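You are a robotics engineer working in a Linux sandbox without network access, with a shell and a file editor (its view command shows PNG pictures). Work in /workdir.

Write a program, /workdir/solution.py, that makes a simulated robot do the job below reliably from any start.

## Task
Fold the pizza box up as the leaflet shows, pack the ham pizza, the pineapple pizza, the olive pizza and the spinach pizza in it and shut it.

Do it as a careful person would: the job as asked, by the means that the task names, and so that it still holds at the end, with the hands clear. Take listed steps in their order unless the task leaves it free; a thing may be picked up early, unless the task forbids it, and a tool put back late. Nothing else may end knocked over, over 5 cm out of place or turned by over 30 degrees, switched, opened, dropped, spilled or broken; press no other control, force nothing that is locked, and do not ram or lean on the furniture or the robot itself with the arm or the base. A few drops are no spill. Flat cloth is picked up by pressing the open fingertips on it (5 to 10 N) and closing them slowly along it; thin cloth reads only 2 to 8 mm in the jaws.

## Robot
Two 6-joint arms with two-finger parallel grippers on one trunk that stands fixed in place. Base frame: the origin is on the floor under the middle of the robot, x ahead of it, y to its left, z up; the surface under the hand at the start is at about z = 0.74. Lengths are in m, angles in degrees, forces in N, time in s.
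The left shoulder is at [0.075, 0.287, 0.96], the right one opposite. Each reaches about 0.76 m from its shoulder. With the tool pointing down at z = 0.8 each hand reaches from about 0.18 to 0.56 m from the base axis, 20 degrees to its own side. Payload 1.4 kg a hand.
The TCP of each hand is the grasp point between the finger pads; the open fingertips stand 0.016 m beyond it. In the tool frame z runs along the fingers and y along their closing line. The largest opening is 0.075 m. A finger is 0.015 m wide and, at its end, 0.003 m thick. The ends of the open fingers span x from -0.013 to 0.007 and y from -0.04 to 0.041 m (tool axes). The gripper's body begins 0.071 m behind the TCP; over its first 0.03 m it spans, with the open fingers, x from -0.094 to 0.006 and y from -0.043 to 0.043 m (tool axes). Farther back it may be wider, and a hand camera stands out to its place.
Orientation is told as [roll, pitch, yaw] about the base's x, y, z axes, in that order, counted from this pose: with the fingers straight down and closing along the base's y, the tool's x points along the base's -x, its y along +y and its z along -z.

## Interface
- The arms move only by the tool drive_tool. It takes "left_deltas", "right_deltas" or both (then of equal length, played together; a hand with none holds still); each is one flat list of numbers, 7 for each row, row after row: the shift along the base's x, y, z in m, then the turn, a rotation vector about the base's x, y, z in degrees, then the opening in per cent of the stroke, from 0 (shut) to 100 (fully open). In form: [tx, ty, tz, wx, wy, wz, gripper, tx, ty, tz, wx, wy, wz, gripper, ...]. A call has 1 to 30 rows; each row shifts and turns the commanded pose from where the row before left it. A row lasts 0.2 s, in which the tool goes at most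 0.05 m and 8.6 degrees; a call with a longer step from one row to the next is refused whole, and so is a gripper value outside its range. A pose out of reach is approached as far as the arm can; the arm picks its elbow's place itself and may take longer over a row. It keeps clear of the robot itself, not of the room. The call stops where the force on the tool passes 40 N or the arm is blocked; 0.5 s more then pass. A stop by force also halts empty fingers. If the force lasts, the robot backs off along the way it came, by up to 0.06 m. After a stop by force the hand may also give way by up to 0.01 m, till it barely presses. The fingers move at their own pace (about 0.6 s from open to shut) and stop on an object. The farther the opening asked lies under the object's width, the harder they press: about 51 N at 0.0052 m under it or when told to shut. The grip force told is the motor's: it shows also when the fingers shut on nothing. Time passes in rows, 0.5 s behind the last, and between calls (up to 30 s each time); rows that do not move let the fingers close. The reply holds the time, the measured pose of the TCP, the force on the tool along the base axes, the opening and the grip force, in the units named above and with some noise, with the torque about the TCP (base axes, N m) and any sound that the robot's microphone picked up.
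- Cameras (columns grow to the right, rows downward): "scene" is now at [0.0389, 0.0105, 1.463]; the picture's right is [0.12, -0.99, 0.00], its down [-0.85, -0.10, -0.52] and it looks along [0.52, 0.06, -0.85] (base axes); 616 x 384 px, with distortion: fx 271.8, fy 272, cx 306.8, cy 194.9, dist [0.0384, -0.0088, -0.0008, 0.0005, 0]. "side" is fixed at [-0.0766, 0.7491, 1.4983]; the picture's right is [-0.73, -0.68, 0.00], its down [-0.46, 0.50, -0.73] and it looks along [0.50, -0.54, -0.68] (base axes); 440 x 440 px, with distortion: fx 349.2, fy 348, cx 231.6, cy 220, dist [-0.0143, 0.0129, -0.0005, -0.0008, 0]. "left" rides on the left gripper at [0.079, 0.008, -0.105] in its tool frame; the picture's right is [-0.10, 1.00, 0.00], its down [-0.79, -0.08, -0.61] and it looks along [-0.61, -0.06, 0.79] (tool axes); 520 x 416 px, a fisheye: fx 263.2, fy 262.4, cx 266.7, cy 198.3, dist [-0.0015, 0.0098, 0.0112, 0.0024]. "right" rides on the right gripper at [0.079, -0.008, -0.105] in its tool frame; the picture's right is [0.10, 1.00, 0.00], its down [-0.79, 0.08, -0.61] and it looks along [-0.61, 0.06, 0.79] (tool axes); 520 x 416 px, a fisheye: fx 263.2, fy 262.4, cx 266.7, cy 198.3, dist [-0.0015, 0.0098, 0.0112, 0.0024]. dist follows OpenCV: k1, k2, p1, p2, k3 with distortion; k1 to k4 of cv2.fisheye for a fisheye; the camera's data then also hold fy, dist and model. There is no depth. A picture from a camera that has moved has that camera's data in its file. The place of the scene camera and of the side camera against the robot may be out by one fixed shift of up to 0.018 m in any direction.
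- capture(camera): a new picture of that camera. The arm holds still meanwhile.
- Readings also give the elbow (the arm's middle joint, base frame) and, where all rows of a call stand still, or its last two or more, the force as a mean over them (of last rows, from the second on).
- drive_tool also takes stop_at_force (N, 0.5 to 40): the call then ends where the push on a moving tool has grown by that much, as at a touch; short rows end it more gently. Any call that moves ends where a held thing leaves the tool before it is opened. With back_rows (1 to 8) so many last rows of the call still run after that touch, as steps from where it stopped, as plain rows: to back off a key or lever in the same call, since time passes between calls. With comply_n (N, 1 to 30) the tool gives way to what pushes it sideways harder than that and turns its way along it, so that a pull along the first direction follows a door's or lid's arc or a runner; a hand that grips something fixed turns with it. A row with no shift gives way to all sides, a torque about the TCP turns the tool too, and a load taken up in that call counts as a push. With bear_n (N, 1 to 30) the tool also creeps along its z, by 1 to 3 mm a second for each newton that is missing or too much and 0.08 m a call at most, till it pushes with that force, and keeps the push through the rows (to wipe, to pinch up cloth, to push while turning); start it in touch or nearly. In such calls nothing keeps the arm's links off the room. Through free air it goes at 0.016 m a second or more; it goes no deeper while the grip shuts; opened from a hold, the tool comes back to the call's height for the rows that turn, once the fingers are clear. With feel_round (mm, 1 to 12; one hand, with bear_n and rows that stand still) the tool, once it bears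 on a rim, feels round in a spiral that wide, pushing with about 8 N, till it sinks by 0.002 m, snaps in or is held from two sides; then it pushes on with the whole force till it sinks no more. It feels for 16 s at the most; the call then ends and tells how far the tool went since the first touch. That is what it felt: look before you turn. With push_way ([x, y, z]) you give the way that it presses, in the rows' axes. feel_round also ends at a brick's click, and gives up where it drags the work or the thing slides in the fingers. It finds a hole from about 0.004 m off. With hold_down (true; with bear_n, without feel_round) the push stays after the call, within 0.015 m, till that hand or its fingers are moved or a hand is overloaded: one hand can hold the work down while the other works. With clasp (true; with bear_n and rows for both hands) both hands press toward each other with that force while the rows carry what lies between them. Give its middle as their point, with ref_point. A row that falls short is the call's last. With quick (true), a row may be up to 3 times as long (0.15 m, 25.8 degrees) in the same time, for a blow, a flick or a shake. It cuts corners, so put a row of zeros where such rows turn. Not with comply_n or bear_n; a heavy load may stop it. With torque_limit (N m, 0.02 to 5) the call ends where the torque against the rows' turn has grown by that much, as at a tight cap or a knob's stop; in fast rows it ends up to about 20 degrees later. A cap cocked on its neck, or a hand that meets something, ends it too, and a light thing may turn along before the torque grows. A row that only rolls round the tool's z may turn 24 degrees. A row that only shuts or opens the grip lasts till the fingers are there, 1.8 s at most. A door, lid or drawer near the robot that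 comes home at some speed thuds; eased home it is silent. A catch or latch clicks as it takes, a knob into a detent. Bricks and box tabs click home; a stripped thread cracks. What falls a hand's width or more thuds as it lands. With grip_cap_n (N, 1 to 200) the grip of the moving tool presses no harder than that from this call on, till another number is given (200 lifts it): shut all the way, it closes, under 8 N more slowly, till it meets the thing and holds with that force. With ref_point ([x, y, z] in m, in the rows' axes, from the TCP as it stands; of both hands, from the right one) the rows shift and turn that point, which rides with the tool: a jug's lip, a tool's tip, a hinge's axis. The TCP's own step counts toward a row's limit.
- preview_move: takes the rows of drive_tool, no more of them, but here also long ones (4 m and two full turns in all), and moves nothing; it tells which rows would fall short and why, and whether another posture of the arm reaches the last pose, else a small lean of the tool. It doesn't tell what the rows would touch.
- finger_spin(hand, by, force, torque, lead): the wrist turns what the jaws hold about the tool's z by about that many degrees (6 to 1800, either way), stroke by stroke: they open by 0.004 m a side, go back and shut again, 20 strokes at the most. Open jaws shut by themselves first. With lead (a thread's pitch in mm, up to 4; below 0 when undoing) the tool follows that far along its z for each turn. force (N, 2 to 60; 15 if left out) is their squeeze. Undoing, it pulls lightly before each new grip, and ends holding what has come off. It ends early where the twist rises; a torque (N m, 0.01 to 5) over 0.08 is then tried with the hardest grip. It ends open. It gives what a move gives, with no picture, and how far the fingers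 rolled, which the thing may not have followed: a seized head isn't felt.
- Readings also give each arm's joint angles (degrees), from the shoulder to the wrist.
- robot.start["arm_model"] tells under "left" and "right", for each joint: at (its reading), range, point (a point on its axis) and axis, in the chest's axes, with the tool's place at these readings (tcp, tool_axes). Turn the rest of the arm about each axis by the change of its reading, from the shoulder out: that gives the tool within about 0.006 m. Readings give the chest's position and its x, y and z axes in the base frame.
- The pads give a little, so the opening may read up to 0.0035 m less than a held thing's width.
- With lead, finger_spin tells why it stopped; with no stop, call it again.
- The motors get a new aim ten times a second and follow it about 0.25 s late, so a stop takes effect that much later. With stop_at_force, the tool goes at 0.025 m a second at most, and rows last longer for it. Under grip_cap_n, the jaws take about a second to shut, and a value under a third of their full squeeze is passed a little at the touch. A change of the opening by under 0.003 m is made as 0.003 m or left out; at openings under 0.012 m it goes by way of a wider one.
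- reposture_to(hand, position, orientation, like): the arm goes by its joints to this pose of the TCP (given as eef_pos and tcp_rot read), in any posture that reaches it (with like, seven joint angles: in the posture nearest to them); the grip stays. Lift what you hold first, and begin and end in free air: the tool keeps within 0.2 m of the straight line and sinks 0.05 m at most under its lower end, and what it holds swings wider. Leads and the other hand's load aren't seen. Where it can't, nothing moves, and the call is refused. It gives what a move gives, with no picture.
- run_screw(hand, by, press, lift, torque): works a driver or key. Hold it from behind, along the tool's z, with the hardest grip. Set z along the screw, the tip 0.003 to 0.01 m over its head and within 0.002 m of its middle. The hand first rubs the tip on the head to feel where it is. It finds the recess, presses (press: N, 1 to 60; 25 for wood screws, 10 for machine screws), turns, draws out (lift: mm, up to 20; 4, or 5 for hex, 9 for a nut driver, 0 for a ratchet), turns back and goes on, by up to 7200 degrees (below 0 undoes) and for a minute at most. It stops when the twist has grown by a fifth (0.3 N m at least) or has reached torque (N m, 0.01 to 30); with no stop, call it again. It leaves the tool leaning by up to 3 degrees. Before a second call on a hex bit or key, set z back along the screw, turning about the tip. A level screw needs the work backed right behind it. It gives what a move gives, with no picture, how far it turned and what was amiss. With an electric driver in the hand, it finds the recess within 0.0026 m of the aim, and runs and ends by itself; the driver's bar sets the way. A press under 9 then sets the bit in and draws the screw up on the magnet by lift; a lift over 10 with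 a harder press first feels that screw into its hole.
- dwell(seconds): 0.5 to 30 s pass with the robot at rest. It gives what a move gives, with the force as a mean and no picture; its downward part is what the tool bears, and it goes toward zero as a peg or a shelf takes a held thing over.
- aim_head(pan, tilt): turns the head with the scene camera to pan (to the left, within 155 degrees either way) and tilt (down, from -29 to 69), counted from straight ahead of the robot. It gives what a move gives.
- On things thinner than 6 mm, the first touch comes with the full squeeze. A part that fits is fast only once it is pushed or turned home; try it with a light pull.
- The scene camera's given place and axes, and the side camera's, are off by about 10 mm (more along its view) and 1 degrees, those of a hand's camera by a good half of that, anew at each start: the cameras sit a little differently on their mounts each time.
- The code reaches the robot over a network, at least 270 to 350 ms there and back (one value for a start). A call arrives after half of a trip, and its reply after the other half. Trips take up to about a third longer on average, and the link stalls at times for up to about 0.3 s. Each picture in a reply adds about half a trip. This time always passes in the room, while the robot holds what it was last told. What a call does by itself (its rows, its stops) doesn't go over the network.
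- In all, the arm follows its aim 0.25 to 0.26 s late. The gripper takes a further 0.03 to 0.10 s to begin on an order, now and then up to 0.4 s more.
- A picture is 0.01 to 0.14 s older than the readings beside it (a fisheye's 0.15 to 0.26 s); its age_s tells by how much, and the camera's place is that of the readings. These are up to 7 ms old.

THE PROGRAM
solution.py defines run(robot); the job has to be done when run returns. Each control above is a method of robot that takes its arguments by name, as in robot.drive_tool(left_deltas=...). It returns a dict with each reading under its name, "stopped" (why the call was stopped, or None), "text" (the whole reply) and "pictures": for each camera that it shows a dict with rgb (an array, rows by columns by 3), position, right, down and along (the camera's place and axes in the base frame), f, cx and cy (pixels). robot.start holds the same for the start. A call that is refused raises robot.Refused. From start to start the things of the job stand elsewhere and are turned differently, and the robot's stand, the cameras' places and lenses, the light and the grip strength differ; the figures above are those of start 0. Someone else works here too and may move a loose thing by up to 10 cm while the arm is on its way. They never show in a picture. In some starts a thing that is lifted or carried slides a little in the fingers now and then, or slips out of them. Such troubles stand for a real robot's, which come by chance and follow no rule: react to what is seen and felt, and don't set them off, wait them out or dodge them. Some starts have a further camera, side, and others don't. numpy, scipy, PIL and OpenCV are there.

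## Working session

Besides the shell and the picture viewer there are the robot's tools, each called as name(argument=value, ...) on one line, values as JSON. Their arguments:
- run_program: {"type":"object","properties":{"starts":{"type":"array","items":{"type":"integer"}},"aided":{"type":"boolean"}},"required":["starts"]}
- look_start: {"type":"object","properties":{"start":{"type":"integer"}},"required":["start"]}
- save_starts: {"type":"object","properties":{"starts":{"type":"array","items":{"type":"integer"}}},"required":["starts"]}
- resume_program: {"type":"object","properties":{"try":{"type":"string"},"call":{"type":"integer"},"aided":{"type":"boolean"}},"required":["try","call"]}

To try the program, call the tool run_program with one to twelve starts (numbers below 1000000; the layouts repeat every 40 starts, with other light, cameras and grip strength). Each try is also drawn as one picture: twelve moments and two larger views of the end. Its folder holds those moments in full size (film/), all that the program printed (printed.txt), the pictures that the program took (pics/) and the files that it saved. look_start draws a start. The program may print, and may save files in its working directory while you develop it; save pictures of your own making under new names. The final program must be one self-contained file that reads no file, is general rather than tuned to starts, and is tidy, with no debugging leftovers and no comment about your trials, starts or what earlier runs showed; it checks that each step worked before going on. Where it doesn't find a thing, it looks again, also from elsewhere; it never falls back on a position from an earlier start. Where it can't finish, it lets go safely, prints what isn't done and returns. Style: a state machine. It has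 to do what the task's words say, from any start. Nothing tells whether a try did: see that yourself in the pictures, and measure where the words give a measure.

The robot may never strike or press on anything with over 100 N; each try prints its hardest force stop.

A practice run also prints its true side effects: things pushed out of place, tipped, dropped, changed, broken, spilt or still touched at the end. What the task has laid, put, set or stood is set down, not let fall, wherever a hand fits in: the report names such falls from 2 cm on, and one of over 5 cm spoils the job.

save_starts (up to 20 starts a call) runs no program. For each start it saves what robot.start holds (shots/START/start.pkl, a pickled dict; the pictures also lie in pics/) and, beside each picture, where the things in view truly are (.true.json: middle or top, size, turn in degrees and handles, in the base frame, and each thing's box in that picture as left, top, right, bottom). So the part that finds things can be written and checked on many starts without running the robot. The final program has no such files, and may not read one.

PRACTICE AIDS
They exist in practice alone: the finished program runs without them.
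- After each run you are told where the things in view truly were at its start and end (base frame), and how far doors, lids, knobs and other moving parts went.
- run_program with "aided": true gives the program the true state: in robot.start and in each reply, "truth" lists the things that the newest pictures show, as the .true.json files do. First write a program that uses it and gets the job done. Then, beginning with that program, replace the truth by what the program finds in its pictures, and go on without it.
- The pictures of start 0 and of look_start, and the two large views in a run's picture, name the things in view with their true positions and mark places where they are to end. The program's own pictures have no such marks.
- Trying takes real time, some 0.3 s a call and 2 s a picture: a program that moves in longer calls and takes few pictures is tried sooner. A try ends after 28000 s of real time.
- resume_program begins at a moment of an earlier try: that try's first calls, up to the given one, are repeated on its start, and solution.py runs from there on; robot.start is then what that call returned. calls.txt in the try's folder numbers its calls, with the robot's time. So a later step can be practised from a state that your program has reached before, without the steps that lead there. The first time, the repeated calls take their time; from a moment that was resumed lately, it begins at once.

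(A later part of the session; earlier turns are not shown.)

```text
truly, parts that move: pizza box back wall turns from 90 (shut) to 0 (open) degrees: -0 at the start, -0 to -0 on the way, -0 at the end; pizza box right side turns from 90 (shut) to 0 (open) degrees: 0 at the start, 0 to 0 on the way, 0 at the end; pizza box right back ear turns from 90 (shut) to 0 (open) degrees: 0 at the start, 0 to 0 on the way, 0 at the end; pizza box left side turns from 90 (shut) to 0 (open) degrees: 0 at the start, 0 to 0 on the way, 0 at the end; pizza box front wall turns from 90 (shut) to 0 (open) degrees: -0 at the start, -0 to -0 on the way, -0 at the end; pizza box left back ear turns from 90 (shut) to 0 (open) degrees: 0 at the start, 0 to 0 on the way, 0 at the end; pizza box right front ear turns from 90 (shut) to 0 (open) degrees: -0 at the start, -0 to -0 on the way, -0 at the end; pizza box lid turns from 90 (shut) to 0 (open) degrees: 0 at the start, 0 to 0 on the way, 0 at the end
                                      ~~~~~~~^^^^^^^^^^^^^
  File "solution.py", line 1790, in log
    def log(s, *a): print(s.robot.n, *a, file=s.f, flush=True)
                    ~~~~~^^^^^^^^^^^^^^^^^^^^^^^^^^^^^^^^^^^^^
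  File "solution.py", line 1858, in <lambda>
    job = Dev(robot); globals()['print'] = lambda *a, **k: job.log('PRINT', *a)
                                                           ~~~~~~~^^^^^^^^^^^^^
  File "solution.py", line 1790, in log
    def log(s, *a): print(s.robot.n, *a, file=s.f, flush=True)
                    ~~~~~^^^^^^^^^^^^^^^^^^^^^^^^^^^^^^^^^^^^^
  File "solution.py", line 1858, in <lambda>
    job = Dev(robot); globals()['print'] = lambda *a, **k: job.log('PRINT', *a)
                                                           ~~~~~~~^^^^^^^^^^^^^
  File "solution.py", line 1790, in log
    def log(s, *a): print(s.robot.n, *a, file=s.f, flush=True)
                    ~~~~~^^^^^^^^^^^^^^^^^^^^^^^^^^^^^^^^^^^^^
  File "solution.py", line 1858, in <lambda>
    job = Dev(robot); globals()['print'] = lambda *a, **k: job.log('PRINT', *a)
                                                           ~~~~~~~^^^^^^^^^^^^^
  File "solution.py", line 1790, in log
    def log(s, *a): print(s.robot.n, *a, file=s.f, flush=True)
                    ~~~~~^^^^^^^^^^^^^^^^^^^^^^^^^^^^^^^^^^^^^
  File "solution.py", line 1858, in <lambda>
    job = Dev(robot); globals()['print'] = lambda *a, **k: job.log('PRINT', *a)
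                                                           ~~~~~~~^^^^^^^^^^^^^
  File "solution.py", line 1790, in log
    def log(s, *a): print(s.robot.n, *a, file=s.f, flush=True)
                    ~~~~~^^^^^^^^^^^^^^^^^^^^^^^^^^^^^^^^^^^^^
  File "solution.py", line 1858, in <lambda>
    job = Dev(robot); globals()['print'] = lambda *a, **k: job.log('PRINT', *a)
                                                           ~~~~~~~^^^^^^^^^^^^^
  File "solution.py", line 1790, in log
    def log(s, *a): print(s.robot.n, *a, file=s.f, flush=True)
                    ~~~~~^^^^^^^^^^^^^^^^^^^^^^^^^^^^^^^^^^^^^
  File "solution.py", line 1858, in <lambda>
    job = Dev(robot); globals()['print'] = lambda *a, **k: job.log('PRINT', *a)
                                                           ~~~~~~~^^^^^^^^^^^^^
  File "solution.py", line 1790, in log
    def log(s, *a): print(s.robot.n, *a, file=s.f, flush=True)
                    ~~~~~^^^^^^^^^^^^^^^^^^^^^^^^^^^^^^^^^^^^^
RecursionError: maximum recursion depth exceeded

start 8: the program crashed; ended at 0 s after 0 calls; force stops 0; side effects: none; picture: runs/075_start8/film.png
truly, at the start (base frame, m): pizza box middle [0.388, 0.05, 0.741], turned -82.0 degrees; ham pizza middle [0.509, -0.243, 0.759], turned -66.0 degrees; pizza box inside top [0.39, 0.05, 0.743], turned -82.0 degrees; pineapple pizza middle [0.473, -0.161, 0.759], turned 4.0 degrees; olive pizza middle [0.427, -0.279, 0.759], turned 74.0 degrees; spinach pizza middle [0.391, -0.197, 0.759], turned 144.0 degrees; pizza box front wall middle [0.276, 0.034, 0.741], turned to -0.0 degrees (shut 90.0, open 0.0); pizza box wall top middle [0.249, 0.031, 0.741], turned to -0.0 degrees (shut 90.0, open 0.0); pizza box inner wall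 middle [0.222, 0.027, 0.741], turned to 0.0 degrees (shut 90.0, open 0.0); pizza box left front ear middle [0.258, 0.151, 0.741], turned to -0.0 degrees (shut 90.0, open 0.0); small beech board middle [0.45, -0.22, 0.745], turned -66.0 degrees; pizza box right front ear middle [0.291, -0.083, 0.741], turned to -0.0 degrees (shut 90.0, open 0.0); pizza box left side middle [0.372, 0.167, 0.741], turned to 0.0 degrees (shut 90.0, open 0.0); pizza box right side middle [0.404, -0.067, 0.741], turned to 0.0 degrees (shut 90.0, open 0.0); pizza box back wall middle [0.5, 0.066, 0.741], turned to -0.0 degrees (shut 90.0, open 0.0); pizza box right back ear middle [0.516, -0.051, 0.741], turned to 0.0 degrees (shut 90.0, open 0.0)
truly, at the end (base frame, m): pizza box middle [0.388, 0.05, 0.741], turned -82.0 degrees; ham pizza middle [0.509, -0.243, 0.759], turned -66.0 degrees; pizza box inside top [0.39, 0.05, 0.743], turned -82.0 degrees; pineapple pizza middle [0.473, -0.161, 0.759], turned 4.0 degrees; olive pizza middle [0.427, -0.279, 0.759], turned 74.0 degrees; spinach pizza middle [0.391, -0.197, 0.759], turned 144.0 degrees; pizza box front wall middle [0.276, 0.034, 0.741], turned to -0.0 degrees (shut 90.0, open 0.0); pizza box wall top middle [0.249, 0.031, 0.741], turned to -0.0 degrees (shut 90.0, open 0.0); pizza box inner wall middle [0.222, 0.027, 0.741], turned to 0.0 degrees (shut 90.0, open 0.0); pizza box left front ear middle [0.258, 0.151, 0.741], turned to -0.0 degrees (shut 90.0, open 0.0); small beech board middle [0.45, -0.22, 0.745], turned -66.0 degrees; pizza box right front ear middle [0.291, -0.083, 0.741], turned to -0.0 degrees (shut 90.0, open 0.0); pizza box left side middle [0.372, 0.167, 0.741], turned to 0.0 degrees (shut 90.0,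 open 0.0); pizza box right side middle [0.404, -0.067, 0.741], turned to 0.0 degrees (shut 90.0, open 0.0); pizza box back wall middle [0.5, 0.066, 0.741], turned to -0.0 degrees (shut 90.0, open 0.0); pizza box right back ear middle [0.516, -0.051, 0.741], turned to 0.0 degrees (shut 90.0, open 0.0)
truly, parts that move: pizza box front wall turns from 90 (shut) to 0 (open) degrees: -0 at the start, -0 to -0 on the way, -0 at the end; pizza box wall top turns from 90 (shut) to 0 (open) degrees: -0 at the start, -0 to -0 on the way, -0 at the end; pizza box inner wall turns from 90 (shut) to 0 (open) degrees: 0 at the start, 0 to 0 on the way, 0 at the end; pizza box left front ear turns from 90 (shut) to 0 (open) degrees: -0 at the start, -0 to -0 on the way, -0 at the end; pizza box right front ear turns from 90 (shut) to 0 (open) degrees: -0 at the start, -0 to -0 on the way, -0 at the end; pizza box left side turns from 90 (shut) to 0 (open) degrees: 0 at the start, 0 to 0 on the way, 0 at the end; pizza box right side turns from 90 (shut) to 0 (open) degrees: 0 at the start, 0 to 0 on the way, 0 at the end; pizza box back wall turns from 90 (shut) to 0 (open) degrees: -0 at the start, -0 to -0 on the way, -0 at the end
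                                      ~~~~~~~^^^^^^^^^^^^^
  File "solution.py", line 1790, in log
    def log(s, *a): print(s.robot.n, *a, file=s.f, flush=True)
                    ~~~~~^^^^^^^^^^^^^^^^^^^^^^^^^^^^^^^^^^^^^
  File "solution.py", line 1858, in <lambda>
    job = Dev(robot); globals()['print'] = lambda *a, **k: job.log('PRINT', *a)
                                                           ~~~~~~~^^^^^^^^^^^^^
  File "solution.py", line 1790, in log
    def log(s, *a): print(s.robot.n, *a, file=s.f, flush=True)
                    ~~~~~^^^^^^^^^^^^^^^^^^^^^^^^^^^^^^^^^^^^^
  File "solution.py", line 1858, in <lambda>
    job = Dev(robot); globals()['print'] = lambda *a, **k: job.log('PRINT', *a)
                                                           ~~~~~~~^^^^^^^^^^^^^
  File "solution.py", line 1790, in log
    def log(s, *a): print(s.robot.n, *a, file=s.f, flush=True)
                    ~~~~~^^^^^^^^^^^^^^^^^^^^^^^^^^^^^^^^^^^^^
  File "solution.py", line 1858, in <lambda>
    job = Dev(robot); globals()['print'] = lambda *a, **k: job.log('PRINT', *a)
                                                           ~~~~~~~^^^^^^^^^^^^^
  File "solution.py", line 1790, in log
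    def log(s, *a): print(s.robot.n, *a, file=s.f, flush=True)
                    ~~~~~^^^^^^^^^^^^^^^^^^^^^^^^^^^^^^^^^^^^^
  File "solution.py", line 1858, in <lambda>
    job = Dev(robot); globals()['print'] = lambda *a, **k: job.log('PRINT', *a)
                                                           ~~~~~~~^^^^^^^^^^^^^
  File "solution.py", line 1790, in log
    def log(s, *a): print(s.robot.n, *a, file=s.f, flush=True)
                    ~~~~~^^^^^^^^^^^^^^^^^^^^^^^^^^^^^^^^^^^^^
  File "solution.py", line 1858, in <lambda>
    job = Dev(robot); globals()['print'] = lambda *a, **k: job.log('PRINT', *a)
                                                           ~~~~~~~^^^^^^^^^^^^^
  File "solution.py", line 1790, in log
    def log(s, *a): print(s.robot.n, *a, file=s.f, flush=True)
                    ~~~~~^^^^^^^^^^^^^^^^^^^^^^^^^^^^^^^^^^^^^
  File "solution.py", line 1858, in <lambda>
    job = Dev(robot); globals()['print'] = lambda *a, **k: job.log('PRINT', *a)
                                                           ~~~~~~~^^^^^^^^^^^^^
  File "solution.py", line 1790, in log
    def log(s, *a): print(s.robot.n, *a, file=s.f, flush=True)
                    ~~~~~^^^^^^^^^^^^^^^^^^^^^^^^^^^^^^^^^^^^^
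RecursionError: maximum recursion depth exceeded

start 9: the program crashed; ended at 0 s after 0 calls; force stops 0; side effects: none; picture: runs/075_start9/film.png
truly, at the start (base frame, m): pizza box middle [0.292, 0.205, 0.741], turned -104.0 degrees; ham pizza middle [0.495, -0.084, 0.759], turned 3.0 degrees; pizza box inside top [0.294, 0.205, 0.743], turned -104.0 degrees; pineapple pizza middle [0.405, -0.09, 0.759], turned 73.0 degrees; olive pizza middle [0.501, -0.174, 0.759], turned 143.0 degrees; spinach pizza middle [0.411, -0.18, 0.759], turned -147.0 degrees; pizza box right side middle [0.264, 0.09, 0.741], turned to 0.0 degrees (shut 90.0, open 0.0); pizza box back wall middle [0.402, 0.178, 0.741], turned to -0.0 degrees (shut 90.0, open 0.0); pizza box front wall middle [0.182, 0.232, 0.741], turned to -0.0 degrees (shut 90.0, open 0.0); small beech board middle [0.453, -0.132, 0.745], turned 3.0 degrees; pizza box right back ear middle [0.374, 0.064, 0.741], turned to 0.0 degrees (shut 90.0, open 0.0); pizza box wall top middle [0.156, 0.238, 0.741], turned to -0.0 degrees (shut 90.0, open 0.0); pizza box right front ear middle [0.153, 0.118, 0.741], turned to -0.0 degrees (shut 90.0, open 0.0); pizza box left side middle [0.32, 0.32, 0.741], turned to 0.0 degrees (shut 90.0, open 0.0); pizza box inner wall middle [0.129, 0.245, 0.741], turned to -0.0 degrees (shut 90.0, open 0.0); pizza box left back ear middle [0.43, 0.293, 0.741], turned to 0.0 degrees (shut 90.0, open 0.0)
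truly, at the end (base frame, m): pizza box middle [0.292, 0.205, 0.741], turned -104.0 degrees; ham pizza middle [0.495, -0.084, 0.759], turned 3.0 degrees; pizza box inside top [0.294, 0.205, 0.743], turned -104.0 degrees; pineapple pizza middle [0.405, -0.09, 0.759], turned 73.0 degrees; olive pizza middle [0.501, -0.174, 0.759], turned 143.0 degrees; spinach pizza middle [0.411, -0.18, 0.759], turned -147.0 degrees; pizza box right side middle [0.264, 0.09, 0.741], turned to 0.0 degrees (shut 90.0, open 0.0); pizza box back wall middle [0.402, 0.178, 0.741], turned to -0.0 degrees (shut 90.0, open 0.0); pizza box front wall middle [0.182, 0.232, 0.741], turned to -0.0 degrees (shut 90.0, open 0.0); small beech board middle [0.453, -0.132, 0.745], turned 3.0 degrees; pizza box right back ear middle [0.374, 0.064, 0.741], turned to 0.0 degrees (shut 90.0, open 0.0); pizza box wall top middle [0.156, 0.238, 0.741], turned to -0.0 degrees (shut 90.0, open 0.0); pizza box right front ear middle [0.153, 0.118, 0.741], turned to -0.0 degrees (shut 90.0, open 0.0); pizza box left side middle [0.32, 0.32, 0.741], turned to 0.0 degrees (shut 90.0, open 0.0); pizza box inner wall middle [0.129, 0.245, 0.741], turned to -0.0 degrees (shut 90.0, open 0.0); pizza box left back ear middle [0.43, 0.293, 0.741], turned to 0.0 degrees (shut 90.0, open 0.0)
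truly, parts that move: pizza box right side turns from 90 (shut) to 0 (open) degrees: 0 at the start, 0 to 0 on the way, 0 at the end; pizza box back wall turns from 90 (shut) to 0 (open) degrees: -0 at the start, -0 to -0 on the way, -0 at the end; pizza box front wall turns from 90 (shut) to 0 (open) degrees: -0 at the start, -0 to -0 on the way, -0 at the end; pizza box right back ear turns from 90 (shut) to 0 (open) degrees: 0 at the start, 0 to 0 on the way, 0 at the end; pizza box wall top turns from 90 (shut) to 0 (open) degrees: -0 at the start, -0 to -0 on the way, -0 at the end; pizza box right front ear turns from 90 (shut) to 0 (open) degrees: -0 at the start, -0 to -0 on the way, -0 at the end; pizza box left side turns from 90 (shut) to 0 (open) degrees: 0 at the start, 0 to 0 on the way, 0 at the end; pizza box inner wall turns from 90 (shut) to 0 (open) degrees: -0 at the start, -0 to -0 on the way, -0 at the end
                                      ~~~~~~~^^^^^^^^^^^^^
  File "solution.py", line 1790, in log
    def log(s, *a): print(s.robot.n, *a, file=s.f, flush=True)
                    ~~~~~^^^^^^^^^^^^^^^^^^^^^^^^^^^^^^^^^^^^^
  File "solution.py", line 1858, in <lambda>
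    job = Dev(robot); globals()['print'] = lambda *a, **k: job.log('PRINT', *a)
                                                           ~~~~~~~^^^^^^^^^^^^^
  File "solution.py", line 1790, in log
    def log(s, *a): print(s.robot.n, *a, file=s.f, flush=True)
                    ~~~~~^^^^^^^^^^^^^^^^^^^^^^^^^^^^^^^^^^^^^
  File "solution.py", line 1858, in <lambda>
    job = Dev(robot); globals()['print'] = lambda *a, **k: job.log('PRINT', *a)
                                                           ~~~~~~~^^^^^^^^^^^^^
  File "solution.py", line 1790, in log
    def log(s, *a): print(s.robot.n, *a, file=s.f, flush=True)
                    ~~~~~^^^^^^^^^^^^^^^^^^^^^^^^^^^^^^^^^^^^^
  File "solution.py", line 1858, in <lambda>
    job = Dev(robot); globals()['print'] = lambda *a, **k: job.log('PRINT', *a)
                                                           ~~~~~~~^^^^^^^^^^^^^
  File "solution.py", line 1790, in log
    def log(s, *a): print(s.robot.n, *a, file=s.f, flush=True)
                    ~~~~~^^^^^^^^^^^^^^^^^^^^^^^^^^^^^^^^^^^^^
  File "solution.py", line 1858, in <lambda>
    job = Dev(robot); globals()['print'] = lambda *a, **k: job.log('PRINT', *a)
                                                           ~~~~~~~^^^^^^^^^^^^^
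  File "solution.py", line 1790, in log
    def log(s, *a): print(s.robot.n, *a, file=s.f, flush=True)
                    ~~~~~^^^^^^^^^^^^^^^^^^^^^^^^^^^^^^^^^^^^^
  File "solution.py", line 1858, in <lambda>
    job = Dev(robot); globals()['print'] = lambda *a, **k: job.log('PRINT', *a)
                                                           ~~~~~~~^^^^^^^^^^^^^
  File "solution.py", line 1790, in log
    def log(s, *a): print(s.robot.n, *a, file=s.f, flush=True)
                    ~~~~~^^^^^^^^^^^^^^^^^^^^^^^^^^^^^^^^^^^^^
  File "solution.py", line 1858, in <lambda>
    job = Dev(robot); globals()['print'] = lambda *a, **k: job.log('PRINT', *a)
                                                           ~~~~~~~^^^^^^^^^^^^^
  File "solution.py", line 1790, in log
    def log(s, *a): print(s.robot.n, *a, file=s.f, flush=True)
                    ~~~~~^^^^^^^^^^^^^^^^^^^^^^^^^^^^^^^^^^^^^
RecursionError: maximum recursion depth exceeded

start 10: the program crashed; ended at 0 s after 0 calls; force stops 0; side effects: none; picture: runs/075_start10/film.png
truly, at the start (base frame, m): pizza box middle [0.345, 0.14, 0.741], turned -117.0 degrees; ham pizza middle [0.301, -0.166, 0.759], turned 91.0 degrees; pizza box inside top [0.347, 0.14, 0.743], turned -117.0 degrees; pineapple pizza middle [0.302, -0.256, 0.759], turned 161.0 degrees; olive pizza middle [0.391, -0.165, 0.759], turned -129.0 degrees; spinach pizza middle [0.392, -0.255, 0.759], turned -59.0 degrees; small beech board middle [0.346, -0.21, 0.745], turned 91.0 degrees; pizza box right side middle [0.291, 0.035, 0.741], turned to 0.0 degrees (shut 90.0, open 0.0); pizza box back wall middle [0.446, 0.088, 0.741], turned to -0.0 degrees (shut 90.0, open 0.0); pizza box right back ear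 middle [0.391, -0.016, 0.741], turned to 0.0 degrees (shut 90.0, open 0.0); pizza box front wall middle [0.244, 0.192, 0.741], turned to -0.0 degrees (shut 90.0, open 0.0); pizza box right front ear middle [0.189, 0.088, 0.741], turned to -0.0 degrees (shut 90.0, open 0.0); pizza box wall top middle [0.22, 0.205, 0.741], turned to -0.0 degrees (shut 90.0, open 0.0); pizza box left side middle [0.399, 0.245, 0.741], turned to 0.0 degrees (shut 90.0, open 0.0); pizza box inner wall middle [0.196, 0.217, 0.741], turned to 0.0 degrees (shut 90.0, open 0.0); pizza box left back ear middle [0.499, 0.193, 0.741], turned to 0.0 degrees (shut 90.0, open 0.0)
truly, at the end (base frame, m): pizza box middle [0.345, 0.14, 0.741], turned -117.0 degrees; ham pizza middle [0.301, -0.166, 0.759], turned 91.0 degrees; pizza box inside top [0.347, 0.14, 0.743], turned -117.0 degrees; pineapple pizza middle [0.302, -0.256, 0.759], turned 161.0 degrees; olive pizza middle [0.391, -0.165, 0.759], turned -129.0 degrees; spinach pizza middle [0.392, -0.255, 0.759], turned -59.0 degrees; small beech board middle [0.346, -0.21, 0.745], turned 91.0 degrees; pizza box right side middle [0.291, 0.035, 0.741], turned to 0.0 degrees (shut 90.0, open 0.0); pizza box back wall middle [0.446, 0.088, 0.741], turned to -0.0 degrees (shut 90.0, open 0.0); pizza box right back ear middle [0.391, -0.016, 0.741], turned to 0.0 degrees (shut 90.0, open 0.0); pizza box front wall middle [0.244, 0.192, 0.741], turned to -0.0 degrees (shut 90.0, open 0.0); pizza box right front ear middle [0.189, 0.088, 0.741], turned to -0.0 degrees (shut 90.0, open 0.0); pizza box wall top middle [0.22, 0.205, 0.741], turned to -0.0 degrees (shut 90.0, open 0.0); pizza box left side middle [0.399, 0.245, 0.741], turned to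 0.0 degrees (shut 90.0, open 0.0); pizza box inner wall middle [0.196, 0.217, 0.741], turned to 0.0 degrees (shut 90.0, open 0.0); pizza box left back ear middle [0.499, 0.193, 0.741], turned to 0.0 degrees (shut 90.0, open 0.0)
truly, parts that move: pizza box right side turns from 90 (shut) to 0 (open) degrees: 0 at the start, 0 to 0 on the way, 0 at the end; pizza box back wall turns from 90 (shut) to 0 (open) degrees: -0 at the start, -0 to -0 on the way, -0 at the end; pizza box right back ear turns from 90 (shut) to 0 (open) degrees: 0 at the start, 0 to 0 on the way, 0 at the end; pizza box front wall turns from 90 (shut) to 0 (open) degrees: -0 at the start, -0 to -0 on the way, -0 at the end; pizza box right front ear turns from 90 (shut) to 0 (open) degrees: -0 at the start, -0 to -0 on the way, -0 at the end; pizza box wall top turns from 90 (shut) to 0 (open) degrees: -0 at the start, -0 to -0 on the way, -0 at the end; pizza box left side turns from 90 (shut) to 0 (open) degrees: 0 at the start, 0 to 0 on the way, 0 at the end; pizza box inner wall turns from 90 (shut) to 0 (open) degrees: 0 at the start, 0 to 0 on the way, 0 at the end
                                      ~~~~~~~^^^^^^^^^^^^^
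  File "solution.py", line 1790, in log
    def log(s, *a): print(s.robot.n, *a, file=s.f, flush=True)
                    ~~~~~^^^^^^^^^^^^^^^^^^^^^^^^^^^^^^^^^^^^^
  File "solution.py", line 1858, in <lambda>
    job = Dev(robot); globals()['print'] = lambda *a, **k: job.log('PRINT', *a)
                                                           ~~~~~~~^^^^^^^^^^^^^
  File "solution.py", line 1790, in log
    def log(s, *a): print(s.robot.n, *a, file=s.f, flush=True)
                    ~~~~~^^^^^^^^^^^^^^^^^^^^^^^^^^^^^^^^^^^^^
  File "solution.py", line 1858, in <lambda>
    job = Dev(robot); globals()['print'] = lambda *a, **k: job.log('PRINT', *a)
                                                           ~~~~~~~^^^^^^^^^^^^^
  File "solution.py", line 1790, in log
    def log(s, *a): print(s.robot.n, *a, file=s.f, flush=True)
                    ~~~~~^^^^^^^^^^^^^^^^^^^^^^^^^^^^^^^^^^^^^
  File "solution.py", line 1858, in <lambda>
    job = Dev(robot); globals()['print'] = lambda *a, **k: job.log('PRINT', *a)
                                                           ~~~~~~~^^^^^^^^^^^^^
  File "solution.py", line 1790, in log
    def log(s, *a): print(s.robot.n, *a, file=s.f, flush=True)
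                    ~~~~~^^^^^^^^^^^^^^^^^^^^^^^^^^^^^^^^^^^^^
  File "solution.py", line 1858, in <lambda>
    job = Dev(robot); globals()['print'] = lambda *a, **k: job.log('PRINT', *a)
                                                           ~~~~~~~^^^^^^^^^^^^^
  File "solution.py", line 1790, in log
    def log(s, *a): print(s.robot.n, *a, file=s.f, flush=True)
                    ~~~~~^^^^^^^^^^^^^^^^^^^^^^^^^^^^^^^^^^^^^
  File "solution.py", line 1858, in <lambda>
    job = Dev(robot); globals()['print'] = lambda *a, **k: job.log('PRINT', *a)
                                                           ~~~~~~~^^^^^^^^^^^^^
  File "solution.py", line 1790, in log
    def log(s, *a): print(s.robot.n, *a, file=s.f, flush=True)
                    ~~~~~^^^^^^^^^^^^^^^^^^^^^^^^^^^^^^^^^^^^^
  File "solution.py", line 1858, in <lambda>
    job = Dev(robot); globals()['print'] = lambda *a, **k: job.log('PRINT', *a)
                                                           ~~~~~~~^^^^^^^^^^^^^
  File "solution.py", line 1790, in log
    def log(s, *a): print(s.robot.n, *a, file=s.f, flush=True)
                    ~~~~~^^^^^^^^^^^^^^^^^^^^^^^^^^^^^^^^^^^^^
RecursionError: maximum recursion depth exceeded

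start 11: the program crashed; ended at 0 s after 0 calls; force stops 0; side effects: none; picture: runs/075_start11/film.png
truly, at the start (base frame, m): pizza box middle [0.374, 0.179, 0.741], turned -106.0 degrees; ham pizza middle [0.341, -0.124, 0.759], turned 92.0 degrees; pizza box inside top [0.376, 0.179, 0.743], turned -106.0 degrees; pineapple pizza middle [0.344, -0.214, 0.759], turned 162.0 degrees; olive pizza middle [0.431, -0.121, 0.759], turned -128.0 degrees; spinach pizza middle [0.434, -0.21, 0.759], turned -58.0 degrees; small beech board middle [0.387, -0.167, 0.745], turned 92.0 degrees; pizza box right side middle [0.342, 0.066, 0.741], turned to 0.0 degrees (shut 90.0, open 0.0); pizza box right front ear middle [0.231, 0.098, 0.741], turned to -0.0 degrees (shut 90.0, open 0.0); pizza box front wall middle [0.265, 0.211, 0.741], turned to -0.0 degrees (shut 90.0, open 0.0); pizza box wall top middle [0.239, 0.218, 0.741], turned to -0.0 degrees (shut 90.0, open 0.0); pizza box right back ear middle [0.45, 0.035, 0.741], turned to 0.0 degrees (shut 90.0, open 0.0); pizza box inner wall middle [0.213, 0.226, 0.741], turned to 0.0 degrees (shut 90.0, open 0.0); pizza box back wall middle [0.483, 0.148, 0.741], turned to -0.0 degrees (shut 90.0, open 0.0); pizza box left side middle [0.407, 0.293, 0.741], turned to 0.0 degrees (shut 90.0, open 0.0); pizza box left front ear middle [0.296, 0.324, 0.741], turned to -0.0 degrees (shut 90.0, open 0.0)
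truly, at the end (base frame, m): pizza box middle [0.374, 0.179, 0.741], turned -106.0 degrees; ham pizza middle [0.341, -0.124, 0.759], turned 92.0 degrees; pizza box inside top [0.376, 0.179, 0.743], turned -106.0 degrees; pineapple pizza middle [0.344, -0.214, 0.759], turned 162.0 degrees; olive pizza middle [0.431, -0.121, 0.759], turned -128.0 degrees; spinach pizza middle [0.434, -0.21, 0.759], turned -58.0 degrees; small beech board middle [0.387, -0.167, 0.745], turned 92.0 degrees; pizza box right side middle [0.342, 0.066, 0.741], turned to 0.0 degrees (shut 90.0, open 0.0); pizza box right front ear middle [0.231, 0.098, 0.741], turned to -0.0 degrees (shut 90.0, open 0.0); pizza box front wall middle [0.265, 0.211, 0.741], turned to -0.0 degrees (shut 90.0, open 0.0); pizza box wall top middle [0.239, 0.218, 0.741], turned to -0.0 degrees (shut 90.0, open 0.0); pizza box right back ear middle [0.45, 0.035, 0.741], turned to 0.0 degrees (shut 90.0, open 0.0); pizza box inner wall middle [0.213, 0.226, 0.741], turned to 0.0 degrees (shut 90.0, open 0.0); pizza box back wall middle [0.483, 0.148, 0.741], turned to -0.0 degrees (shut 90.0, open 0.0); pizza box left side middle [0.407, 0.293, 0.741], turned to 0.0 degrees (shut 90.0, open 0.0); pizza box left front ear middle [0.296, 0.324, 0.741], turned to -0.0 degrees (shut 90.0, open 0.0)
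truly, parts that move: pizza box right side turns from 90 (shut) to 0 (open) degrees: 0 at the start, 0 to 0 on the way, 0 at the end; pizza box right front ear turns from 90 (shut) to 0 (open) degrees: -0 at the start, -0 to -0 on the way, -0 at the end; pizza box front wall turns from 90 (shut) to 0 (open) degrees: -0 at the start, -0 to -0 on the way, -0 at the end; pizza box wall top turns from 90 (shut) to 0 (open) degrees: -0 at the start, -0 to -0 on the way, -0 at the end; pizza box right back ear turns from 90 (shut) to 0 (open) degrees: 0 at the start, 0 to 0 on the way, 0 at the end; pizza box inner wall turns from 90 (shut) to 0 (open) degrees: 0 at the start, 0 to 0 on the way, 0 at the end; pizza box back wall turns from 90 (shut) to 0 (open) degrees: -0 at the start, -0 to -0 on the way, -0 at the end; pizza box left side turns from 90 (shut) to 0 (open) degrees: 0 at the start, 0 to 0 on the way, 0 at the end
                                      ~~~~~~~^^^^^^^^^^^^^
  File "solution.py", line 1790, in log
    def log(s, *a): print(s.robot.n, *a, file=s.f, flush=True)
                    ~~~~~^^^^^^^^^^^^^^^^^^^^^^^^^^^^^^^^^^^^^
  File "solution.py", line 1858, in <lambda>
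    job = Dev(robot); globals()['print'] = lambda *a, **k: job.log('PRINT', *a)
                                                           ~~~~~~~^^^^^^^^^^^^^
  File "solution.py", line 1790, in log
    def log(s, *a): print(s.robot.n, *a, file=s.f, flush=True)
                    ~~~~~^^^^^^^^^^^^^^^^^^^^^^^^^^^^^^^^^^^^^
  File "solution.py", line 1858, in <lambda>
    job = Dev(robot); globals()['print'] = lambda *a, **k: job.log('PRINT', *a)
                                                           ~~~~~~~^^^^^^^^^^^^^
  File "solution.py", line 1790, in log
    def log(s, *a): print(s.robot.n, *a, file=s.f, flush=True)
                    ~~~~~^^^^^^^^^^^^^^^^^^^^^^^^^^^^^^^^^^^^^
  File "solution.py", line 1858, in <lambda>
    job = Dev(robot); globals()['print'] = lambda *a, **k: job.log('PRINT', *a)
                                                           ~~~~~~~^^^^^^^^^^^^^
  File "solution.py", line 1790, in log
    def log(s, *a): print(s.robot.n, *a, file=s.f, flush=True)
                    ~~~~~^^^^^^^^^^^^^^^^^^^^^^^^^^^^^^^^^^^^^
  File "solution.py", line 1858, in <lambda>
    job = Dev(robot); globals()['print'] = lambda *a, **k: job.log('PRINT', *a)
                                                           ~~~~~~~^^^^^^^^^^^^^
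  File "solution.py", line 1790, in log
    def log(s, *a): print(s.robot.n, *a, file=s.f, flush=True)
                    ~~~~~^^^^^^^^^^^^^^^^^^^^^^^^^^^^^^^^^^^^^
  File "solution.py", line 1858, in <lambda>
    job = Dev(robot); globals()['print'] = lambda *a, **k: job.log('PRINT', *a)
                                                           ~~~~~~~^^^^^^^^^^^^^
  File "solution.py", line 1790, in log
    def log(s, *a): print(s.robot.n, *a, file=s.f, flush=True)
                    ~~~~~^^^^^^^^^^^^^^^^^^^^^^^^^^^^^^^^^^^^^
  File "solution.py", line 1858, in <lambda>
    job = Dev(robot); globals()['print'] = lambda *a, **k: job.log('PRINT', *a)
                                                           ~~~~~~~^^^^^^^^^^^^^
  File "solution.py", line 1790, in log
    def log(s, *a): print(s.robot.n, *a, file=s.f, flush=True)
                    ~~~~~^^^^^^^^^^^^^^^^^^^^^^^^^^^^^^^^^^^^^
RecursionError: maximum recursion depth exceeded
```

```bash
cd /workdir && cat build.sh && cat src/dev3.py && cat exp3.py && cat tools/fake.py && wc -l fin/*
```

```text
#!/bin/bash
# build.sh STOP_AFTER MAX_SETBACKS SPLIT   (no arguments: the final program)
cd /workdir; cat fin/[a-h]_*.py > solution.py
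if [ -n "$1" ]; then cat src/dev3.py >> solution.py; echo "STOP_AFTER, MAX_SETBACKS, SPLIT = '$1', ${2:-2}, ${3:-5}" >> solution.py; [ -f exp3.py ] && cat exp3.py >> solution.py; fi
python3 -m py_compile solution.py && wc -l solution.py


# ================================================================ DEV ONLY
import pickle, glob, time, traceback
np.set_printoptions(precision=1, suppress=True, linewidth=200)
TN = {'left lid wing': 'left wing', 'right lid wing': 'right wing', 'lid flap': 'flap'}
AB = {n: {'lid': 'lid', 'flap': 'flap'}.get(n, ''.join(w[0] for w in n.split())) for n in NAMES}
fi = lambda v: ' '.join('%d' % round(x) for x in v)

class Tap:
    def __init__(s, robot, job): s.r, s.job, s.n, s.start, s.Refused = robot, job, 0, robot.start, robot.Refused
    def __getattr__(s, name):
        def call(**k):
            s.n += 1; r = getattr(s.r, name)(**k); s.job.see(r); return r
        return call

class Dev(Job):
    def __init__(s, robot):
        s.joints = []; s.T, s.shown, s.f, s.cks, s.looks, s.clock = {}, None, open('dev.txt', 'w'), [], [], 0
        tap = Tap(robot, s); ck = None
        if 'arm_model' not in robot.start or robot.start['clock'] > 0:
            st = robot.start; key = np.r_[st['clock'] * 20, st['left_joint angles'], st['right_joint angles']]
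            all_ = [c for f in sorted(glob.glob('/workdir/runs/*/ck.pkl')) for c in pickle.load(open(f, 'rb'))]
            ck = min(all_, key=lambda c: np.abs(c['key'] - key).sum()); print('resume', ck['state'], ck['n'], np.abs(ck['key'] - key).sum().round(1))
            tap.start = {**ck['start'], **{k: v for k, v in st.items() if k != 'arm_model'}}; tap.n = ck['n']
        super().__init__(tap)
        s.start = {k: v for k, v in tap.start.items() if k != 'pictures'}
        if ck:
            s.belief.state, s.belief.spread = ck['belief']; s.T = ck['T']; s.state = State[ck['state']]
            s.__dict__.update(ck['job'])
            for h, a in s.arms.items():
                a.__dict__.update(ck['arms'][h]); a.want = Pose(**a.want)
        s.see(robot.start)
    def see(s, r):
        for t in r.get('truth', []) or []:
            n = t['name'].replace('pizza box ', ''); s.T[TN.get(n, n)] = t
        if 'left_eef_pos' in r: s.last = r; s.clock = r['clock']
    def truth(s):
        t = s.T.get('pizza box')
        if not t: return s.belief.state[:17].copy()
        return np.r_[1000 * np.array(t['centre'][:2]), (t['yaw'] + 270) % 360 - 180, [s.T[n]['now'] if n in s.T else 0 for n in NAMES[1:]]]
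    def log(s, *a): print(s.robot.n, *a, file=s.f, flush=True)
    def angtxt(s, v, old=None): return ' '.join('%s=%d' % (AB[n], round(a)) for k, (n, a) in enumerate(zip(NAMES[1:], v[3:])) if abs(a - (0 if old is None else old[3 + k])) > 1.6)
    def send(s, arm, rows, cap):
        n = s.clicks; stop, short = super().send(arm, rows, cap)
        s.extra = (stop[:90] if stop else '') + ' CLICK' * (s.clicks - n) + (' '.join(l[-110:] for l in s.last['text'].splitlines() if 'short by' in l))
        if s.extra: s.log('!!', s.extra)
        return stop, short
    def stroke(s, flap, angle):
        s.log('STROKE', flap.panel, round(angle), '%ds' % s.clock); return super().stroke(flap, angle)
    def show(s, tag, arm):
        tr = s.truth(); o, A = table_frame(*tr[:3]); r = s.last; h = arm.name
        if s.shown is None: s.shown = np.zeros(17)
        ch = s.angtxt(tr, s.shown); box = fi(tr[:3]) if np.abs(tr[:3] - s.shown[:3]).max() > 1.5 else ''
        m = np.abs(tr - s.shown) > 1.6; m[:3] = bool(box); s.shown[m] = tr[m]
        s.log(tag, '%s[%s] e[%s] F[%s] w%.0f/%.0f |' % (h[0].upper(), fi((arm.place() - o) @ A), fi((arm.place() - arm.want.place) @ A), fi(-np.array(r[h + '_wrist_force']) @ A), arm.width, r[h + '_grasp_force']), box, ch)
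    def do(s, arm, poses, frame=None):
        frame = frame or s.belief.frame()
        for _, g in groupby(poses, lambda p: p.cap):
            g = list(g); cut = [k + 1 for k, p in enumerate(g[:-1]) if p.hold >= SPLIT]
            for a, b in zip([0] + cut, cut + [len(g)]):
                super().do(arm, g[a:b], frame); s.show('do', arm)
    def travel(s, arm, pose, frame=None):
        super().travel(arm, pose, frame); s.show('go', arm)
    def picture(s, arm=None, view=None, frame=None):
        p = super().picture(arm, view, frame); p.n = s.robot.n; p.truth = s.truth(); return p
    def study(s, pictures, panel=None, angles=(), moved=4):
        picture = pictures[-1]
        s.looks.append(dict(pics=[dict(n=p.n, cam=p.name, joints=p.joints) for p in pictures], n=picture.n, belief=(s.belief.state.copy(), s.belief.spread.copy()), panel=panel, angles=list(angles), moved=moved, truth=picture.truth))
        t = time.process_time(); fit = super().study(pictures, panel, angles, moved); t = time.process_time() - t
        e = s.belief.state[:17] - picture.truth
        s.log('SEE', picture.n, picture.name, panel or '', 'FAIL' if not fit else 'sh %.2f' % fit.share() + (' %.2f a=%d' % (fit.share(panel), s.belief[panel]) if panel else ''), 'err', e[:3], ' '.join('%s%+d' % (AB[n], round(x)) for n, x in zip(NAMES[1:], e[3:]) if abs(x) > 3), '%.1fs' % t)
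        return fit
    def level(s, flap, roll):
        r = super().level(flap, roll); s.log('LEVEL %.1f %.2f' % (r, 0.5 - s.left.moment @ s.belief.frame()[1] @ np.cross(UP, flap.out) / (flap.force * s.left.width))); return r
    def drive(s, arm, aims, cap):
        super().drive(arm, aims, cap)
        s.joints.append(dict(n=s.robot.n, h=arm.name, wanted=arm.wanted.copy(), trim=arm.trim.copy(), lead=arm.lead.copy(), read=arm.read_joints.copy(), sent=arm.chain.inverse(*arm.sent, arm.wanted)[0], push=arm.want.push.copy(), z=arm.want.place[2] - TABLE, rows=len(aims)))
    def calibrate(s, arm):
        super().calibrate(arm); s.log('offset', arm.name, arm.offset, s.belief.state[MOUNT[arm.name]])
    def checkpoint(s):
        s.robot.dwell(seconds=0.5); r = s.last
        s.cks.append(dict(key=np.r_[r['clock'] * 20, r['left_joint angles'], r['right_joint angles']], n=s.robot.n, state=s.state.name, start=s.start, T=dict(s.T),
            belief=(s.belief.state.copy(), s.belief.spread.copy()), job={k: pickle.loads(pickle.dumps(getattr(s, k))) for k in KEEP},
            arms={h: {**{k: np.copy(getattr(a, k)) for k in ('wanted', 'lead', 'trim', 'given')}, 'sent': a.sent, 'last_aim': getattr(a, 'last_aim', None), 'want': dict(a.want.__dict__)} for h, a in s.arms.items()}))
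        s.save(); s.log('CHECKPOINT', s.state.name)
    def save(s):
        pickle.dump(s.joints, open('joints.pkl', 'wb')); pickle.dump(s.cks, open('ck.pkl', 'wb')); pickle.dump((s.start, s.looks), open('looks.pkl', 'wb'))
    def arrange(s, ways, later=()):
        s.checkpoint(); w = super().arrange(ways, later)
        s.log('ARRANGE', type(w).__name__, getattr(w, 'panel', ''), [w is x for x in ways].index(True), 'room %d' % s.room(w.needs())[0]); return w
    def carry(s, placing, grip):
        s.log('CARRY', placing, grip.place); super().carry(placing, grip)
    def step(s):
        old = s.state
        try: super().step()
        except Exception:
            tb = traceback.format_exc(); print('CRASH'); s.log('CRASH', tb); s.setbacks[s.state] += 1; s.free_hands()
        tr = s.truth()
        if old is not s.state:
            line = '%s %ds [%s] %s' % (old.name, s.clock, fi(tr[:3]), s.angtxt(tr, getattr(s, 'told', None))); s.told = tr; s.log('==', line)
        if s.setbacks[s.state] >= MAX_SETBACKS and SKIP and s.state.name != STOP_AFTER:
            s.log('SKIP', s.state.name); s.belief.reset(np.arange(17), tr, [6, 6, 2] + [2] * 14); s.state = list(State)[list(State).index(s.state) + 1]
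        if old.name == STOP_AFTER and old is not s.state or s.setbacks[s.state] >= MAX_SETBACKS or s.clock > CLOCK_CAP:
            s.checkpoint(); raise SystemExit
    def free_hands(s):
        s.log('SETBACK', s.angtxt(s.truth())); super().free_hands()

def run(robot):
    job = Dev(robot); globals()['print'] = lambda *a, **k: job.log('PRINT', *a)
    try:
        job.run()
    except SystemExit:
        pass
    finally:
        job.save()
SKIP, CLOCK_CAP = True, 2300
KEEP = ('things', 'board', 'packed', 'folded')

_T = [(0.2576, 0.0868), (0.2945, 0.1553), (0.2596, 0.0776), (0.3065, 0.1336), (0.3224, 0.0771), (0.352, 0.1836), (0.3022, 0.1448), (0.3319, 0.2156), (0.2681, 0.057), (0.2866, 0.1703), (0.322, 0.0809), (0.3213, 0.0971), (0.3259, 0.2256), (0.3178, 0.1057), (0.2705, 0.0433), (0.297, 0.1525), (0.2556, 0.0944), (0.317, 0.2368), (0.2677, 0.0559), (0.2984, 0.1526), (0.2876, 0.2689), (0.3152, 0.1049), (0.292, 0.1602), (0.3014, 0.1427), (0.3224, 0.0883), (0.3025, 0.1404), (0.3061, 0.1274), (0.2722, 0.03), (0.3121, 0.2419), (0.2676, 0.0469), (0.2579, 0.0958), (0.3042, 0.1363), (0.3029, 0.1407), (0.3276, 0.2217), (0.2953, 0.1555), (0.3589, 0.1637), (0.3053, 0.13), (0.2654, 0.0637), (0.3589, 0.1637), (0.3075, 0.124)]
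def _survey(s):
    global LIFT_PINCH, STROKE_PINCH
    k = int(np.argmin(np.abs(np.array(_T) - s.start['left_eef_pos'][:2]).sum(1)))
    LIFT_PINCH, STROKE_PINCH = [(8.5, 7), (11, 8.5), (7, 5.5)][k % 3]; s.log('VARIANT', k, LIFT_PINCH, time.time())
    return Job.survey(s)
def _sides(s):
    s.fold(side_walls(LEFT), [inner_walls()]); return State.INNER_WALL
def _inner(s):
    s.fold(inner_walls()); return State.LID_EDGES
def _lid(s):
    s.fold(wings(LEFT), [lid_flaps()]); s.fold(lid_flaps()); return State.BACK_WALL
Dev.survey, Dev.sides, Dev.inner_wall, Dev.lid_edges = _survey, _sides, _inner, _lid
CLOCK_CAP, STROKES, SKIP = 700, 6, False
"""Kinematic smoke test: perfect tracking, looks stubbed."""
from plan import *
class Fake:
    class Refused(Exception): pass
    def __init__(s,st):
        s.start=st; s.ch={h:Chain(st['arm_model'][h],np.array(st['chest position'])) for h in HANDS}; s.r={k:v for k,v in st.items()}; s.r['stopped']=None; s.r['left_moment']=[0,0,0]; s.r['text']='heard: click'; s.t=0; s.n=0
        s.cmd={h:[1000*np.array(st[h+'_eef_pos']),Rotation.from_euler('xyz',st[h+'_tcp_rot'],degrees=True).as_matrix()@DOWN] for h in HANDS}; s.q={h:np.array(st[h+'_joint angles'])[JOINTS] for h in HANDS}; s.worst=0
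    def drive_tool(s,grip_cap_n=200,**k):
        for h in HANDS:
            if h+'_deltas' not in k: continue
            rows=np.reshape(k[h+'_deltas'],(-1,7)); assert 0<len(rows)<=30; s.t+=0.2*len(rows)+0.9; s.n+=1
            for r in rows:
                assert np.linalg.norm(r[:3])<=0.05 and np.linalg.norm(r[3:6])<=8.6 and 0<=r[6]<=100
                s.cmd[h]=[s.cmd[h][0]+1000*r[:3],rotation(r[3:6])@s.cmd[h][1]]; s.q[h],m=s.ch[h].inverse(*s.cmd[h],s.q[h],limits=s.ch[h].limits); s.worst=max(s.worst,m)
            a=s.job.arms[h]; q=s.q[h] if not a.want.push.any() else a.wanted; p,R,_=s.ch[h].forward(q); q7=np.zeros(7); q7[JOINTS]=q
            s.r.update({h+'_eef_pos':p/1000,h+'_tcp_rot':Rotation.from_matrix(R@DOWN).as_euler('xyz',degrees=True),h+'_joint angles':q7,h+'_width':a.want.gap/1000})
        return s.r
    def aim_head(s,**k): return s.r
    def dwell(s,**k): return s.r
    def capture(s,camera): s.t+=0.6; return s.r
class J(Job):
    def study(s,picture,panel=None,angles=(),moved=4):
        if panel and len(angles)>2: s.belief.expect(panel,min(max(angles)-(25 if max(angles)<85 else 8),90),1)
        if panel=='lid' and len(angles)>5: s.belief.expect('lid',90,1)
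        if panel=='front wall' and s.state.name=='LOCK' and len(angles)==1: s.belief.expect(panel,33,1)
        if panel=='front wall' and s.state.name=='FRONT_WALL' and len(angles)>2: s.belief.expect(panel,min(s.belief[panel],33),1)
        return Fit(0,0,0,np.full(15,5.),np.full(15,5.))
    def spot_pizzas(s,picture,middle,reach):
        o,A=s.belief.frame()
        if reach==100: return [(o+A@vec(*p,3)) for p in SLOT_PLACES[:len(s.packed)+1]]
        return [(s.board[0]+s.board[1]@vec(*p,10)) for p in [(45,45),(-45,45),(45,-45),(-45,-45)][len(s.packed):]]
    def picture(s,arm=None,view=None,frame=None):
        if view: s.travel(arm,view,frame)
        return Picture('scene',s.robot.start['pictures']['scene'])
    def level(s,flap): return 2.4
    def step(s):
        old=s.state; Job.step(s); print(old.name,'%ds'%s.robot.t,s.robot.n,'miss %.1f'%s.robot.worst,s.belief.state[:3].round()); s.robot.worst=0
for s in map(int,sys.argv[1:]):
    import vis; l=LAY[s]; vis.find_box=lambda p,b:(l['box'],1); vis.find_board=lambda p:(l['board'],1); vis.find_leaflet=lambda p:(l['leaflet'] if l['sure'] else vec(560,380,0),1)
    Belief.sight_fingertips=lambda *a:True
    r=Fake(pickle.load(open(f'shots/{s}/start.pkl','rb'))); j=r.job=J(r); j.run()
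  127 fin/a_base.py
  103 fin/b_box.py
  288 fin/c_vision.py
   95 fin/d_scene.py
  207 fin/e_motion.py
  320 fin/f_moves.py
  184 fin/g_worker.py
  424 fin/h_job.py
 1748 total
```

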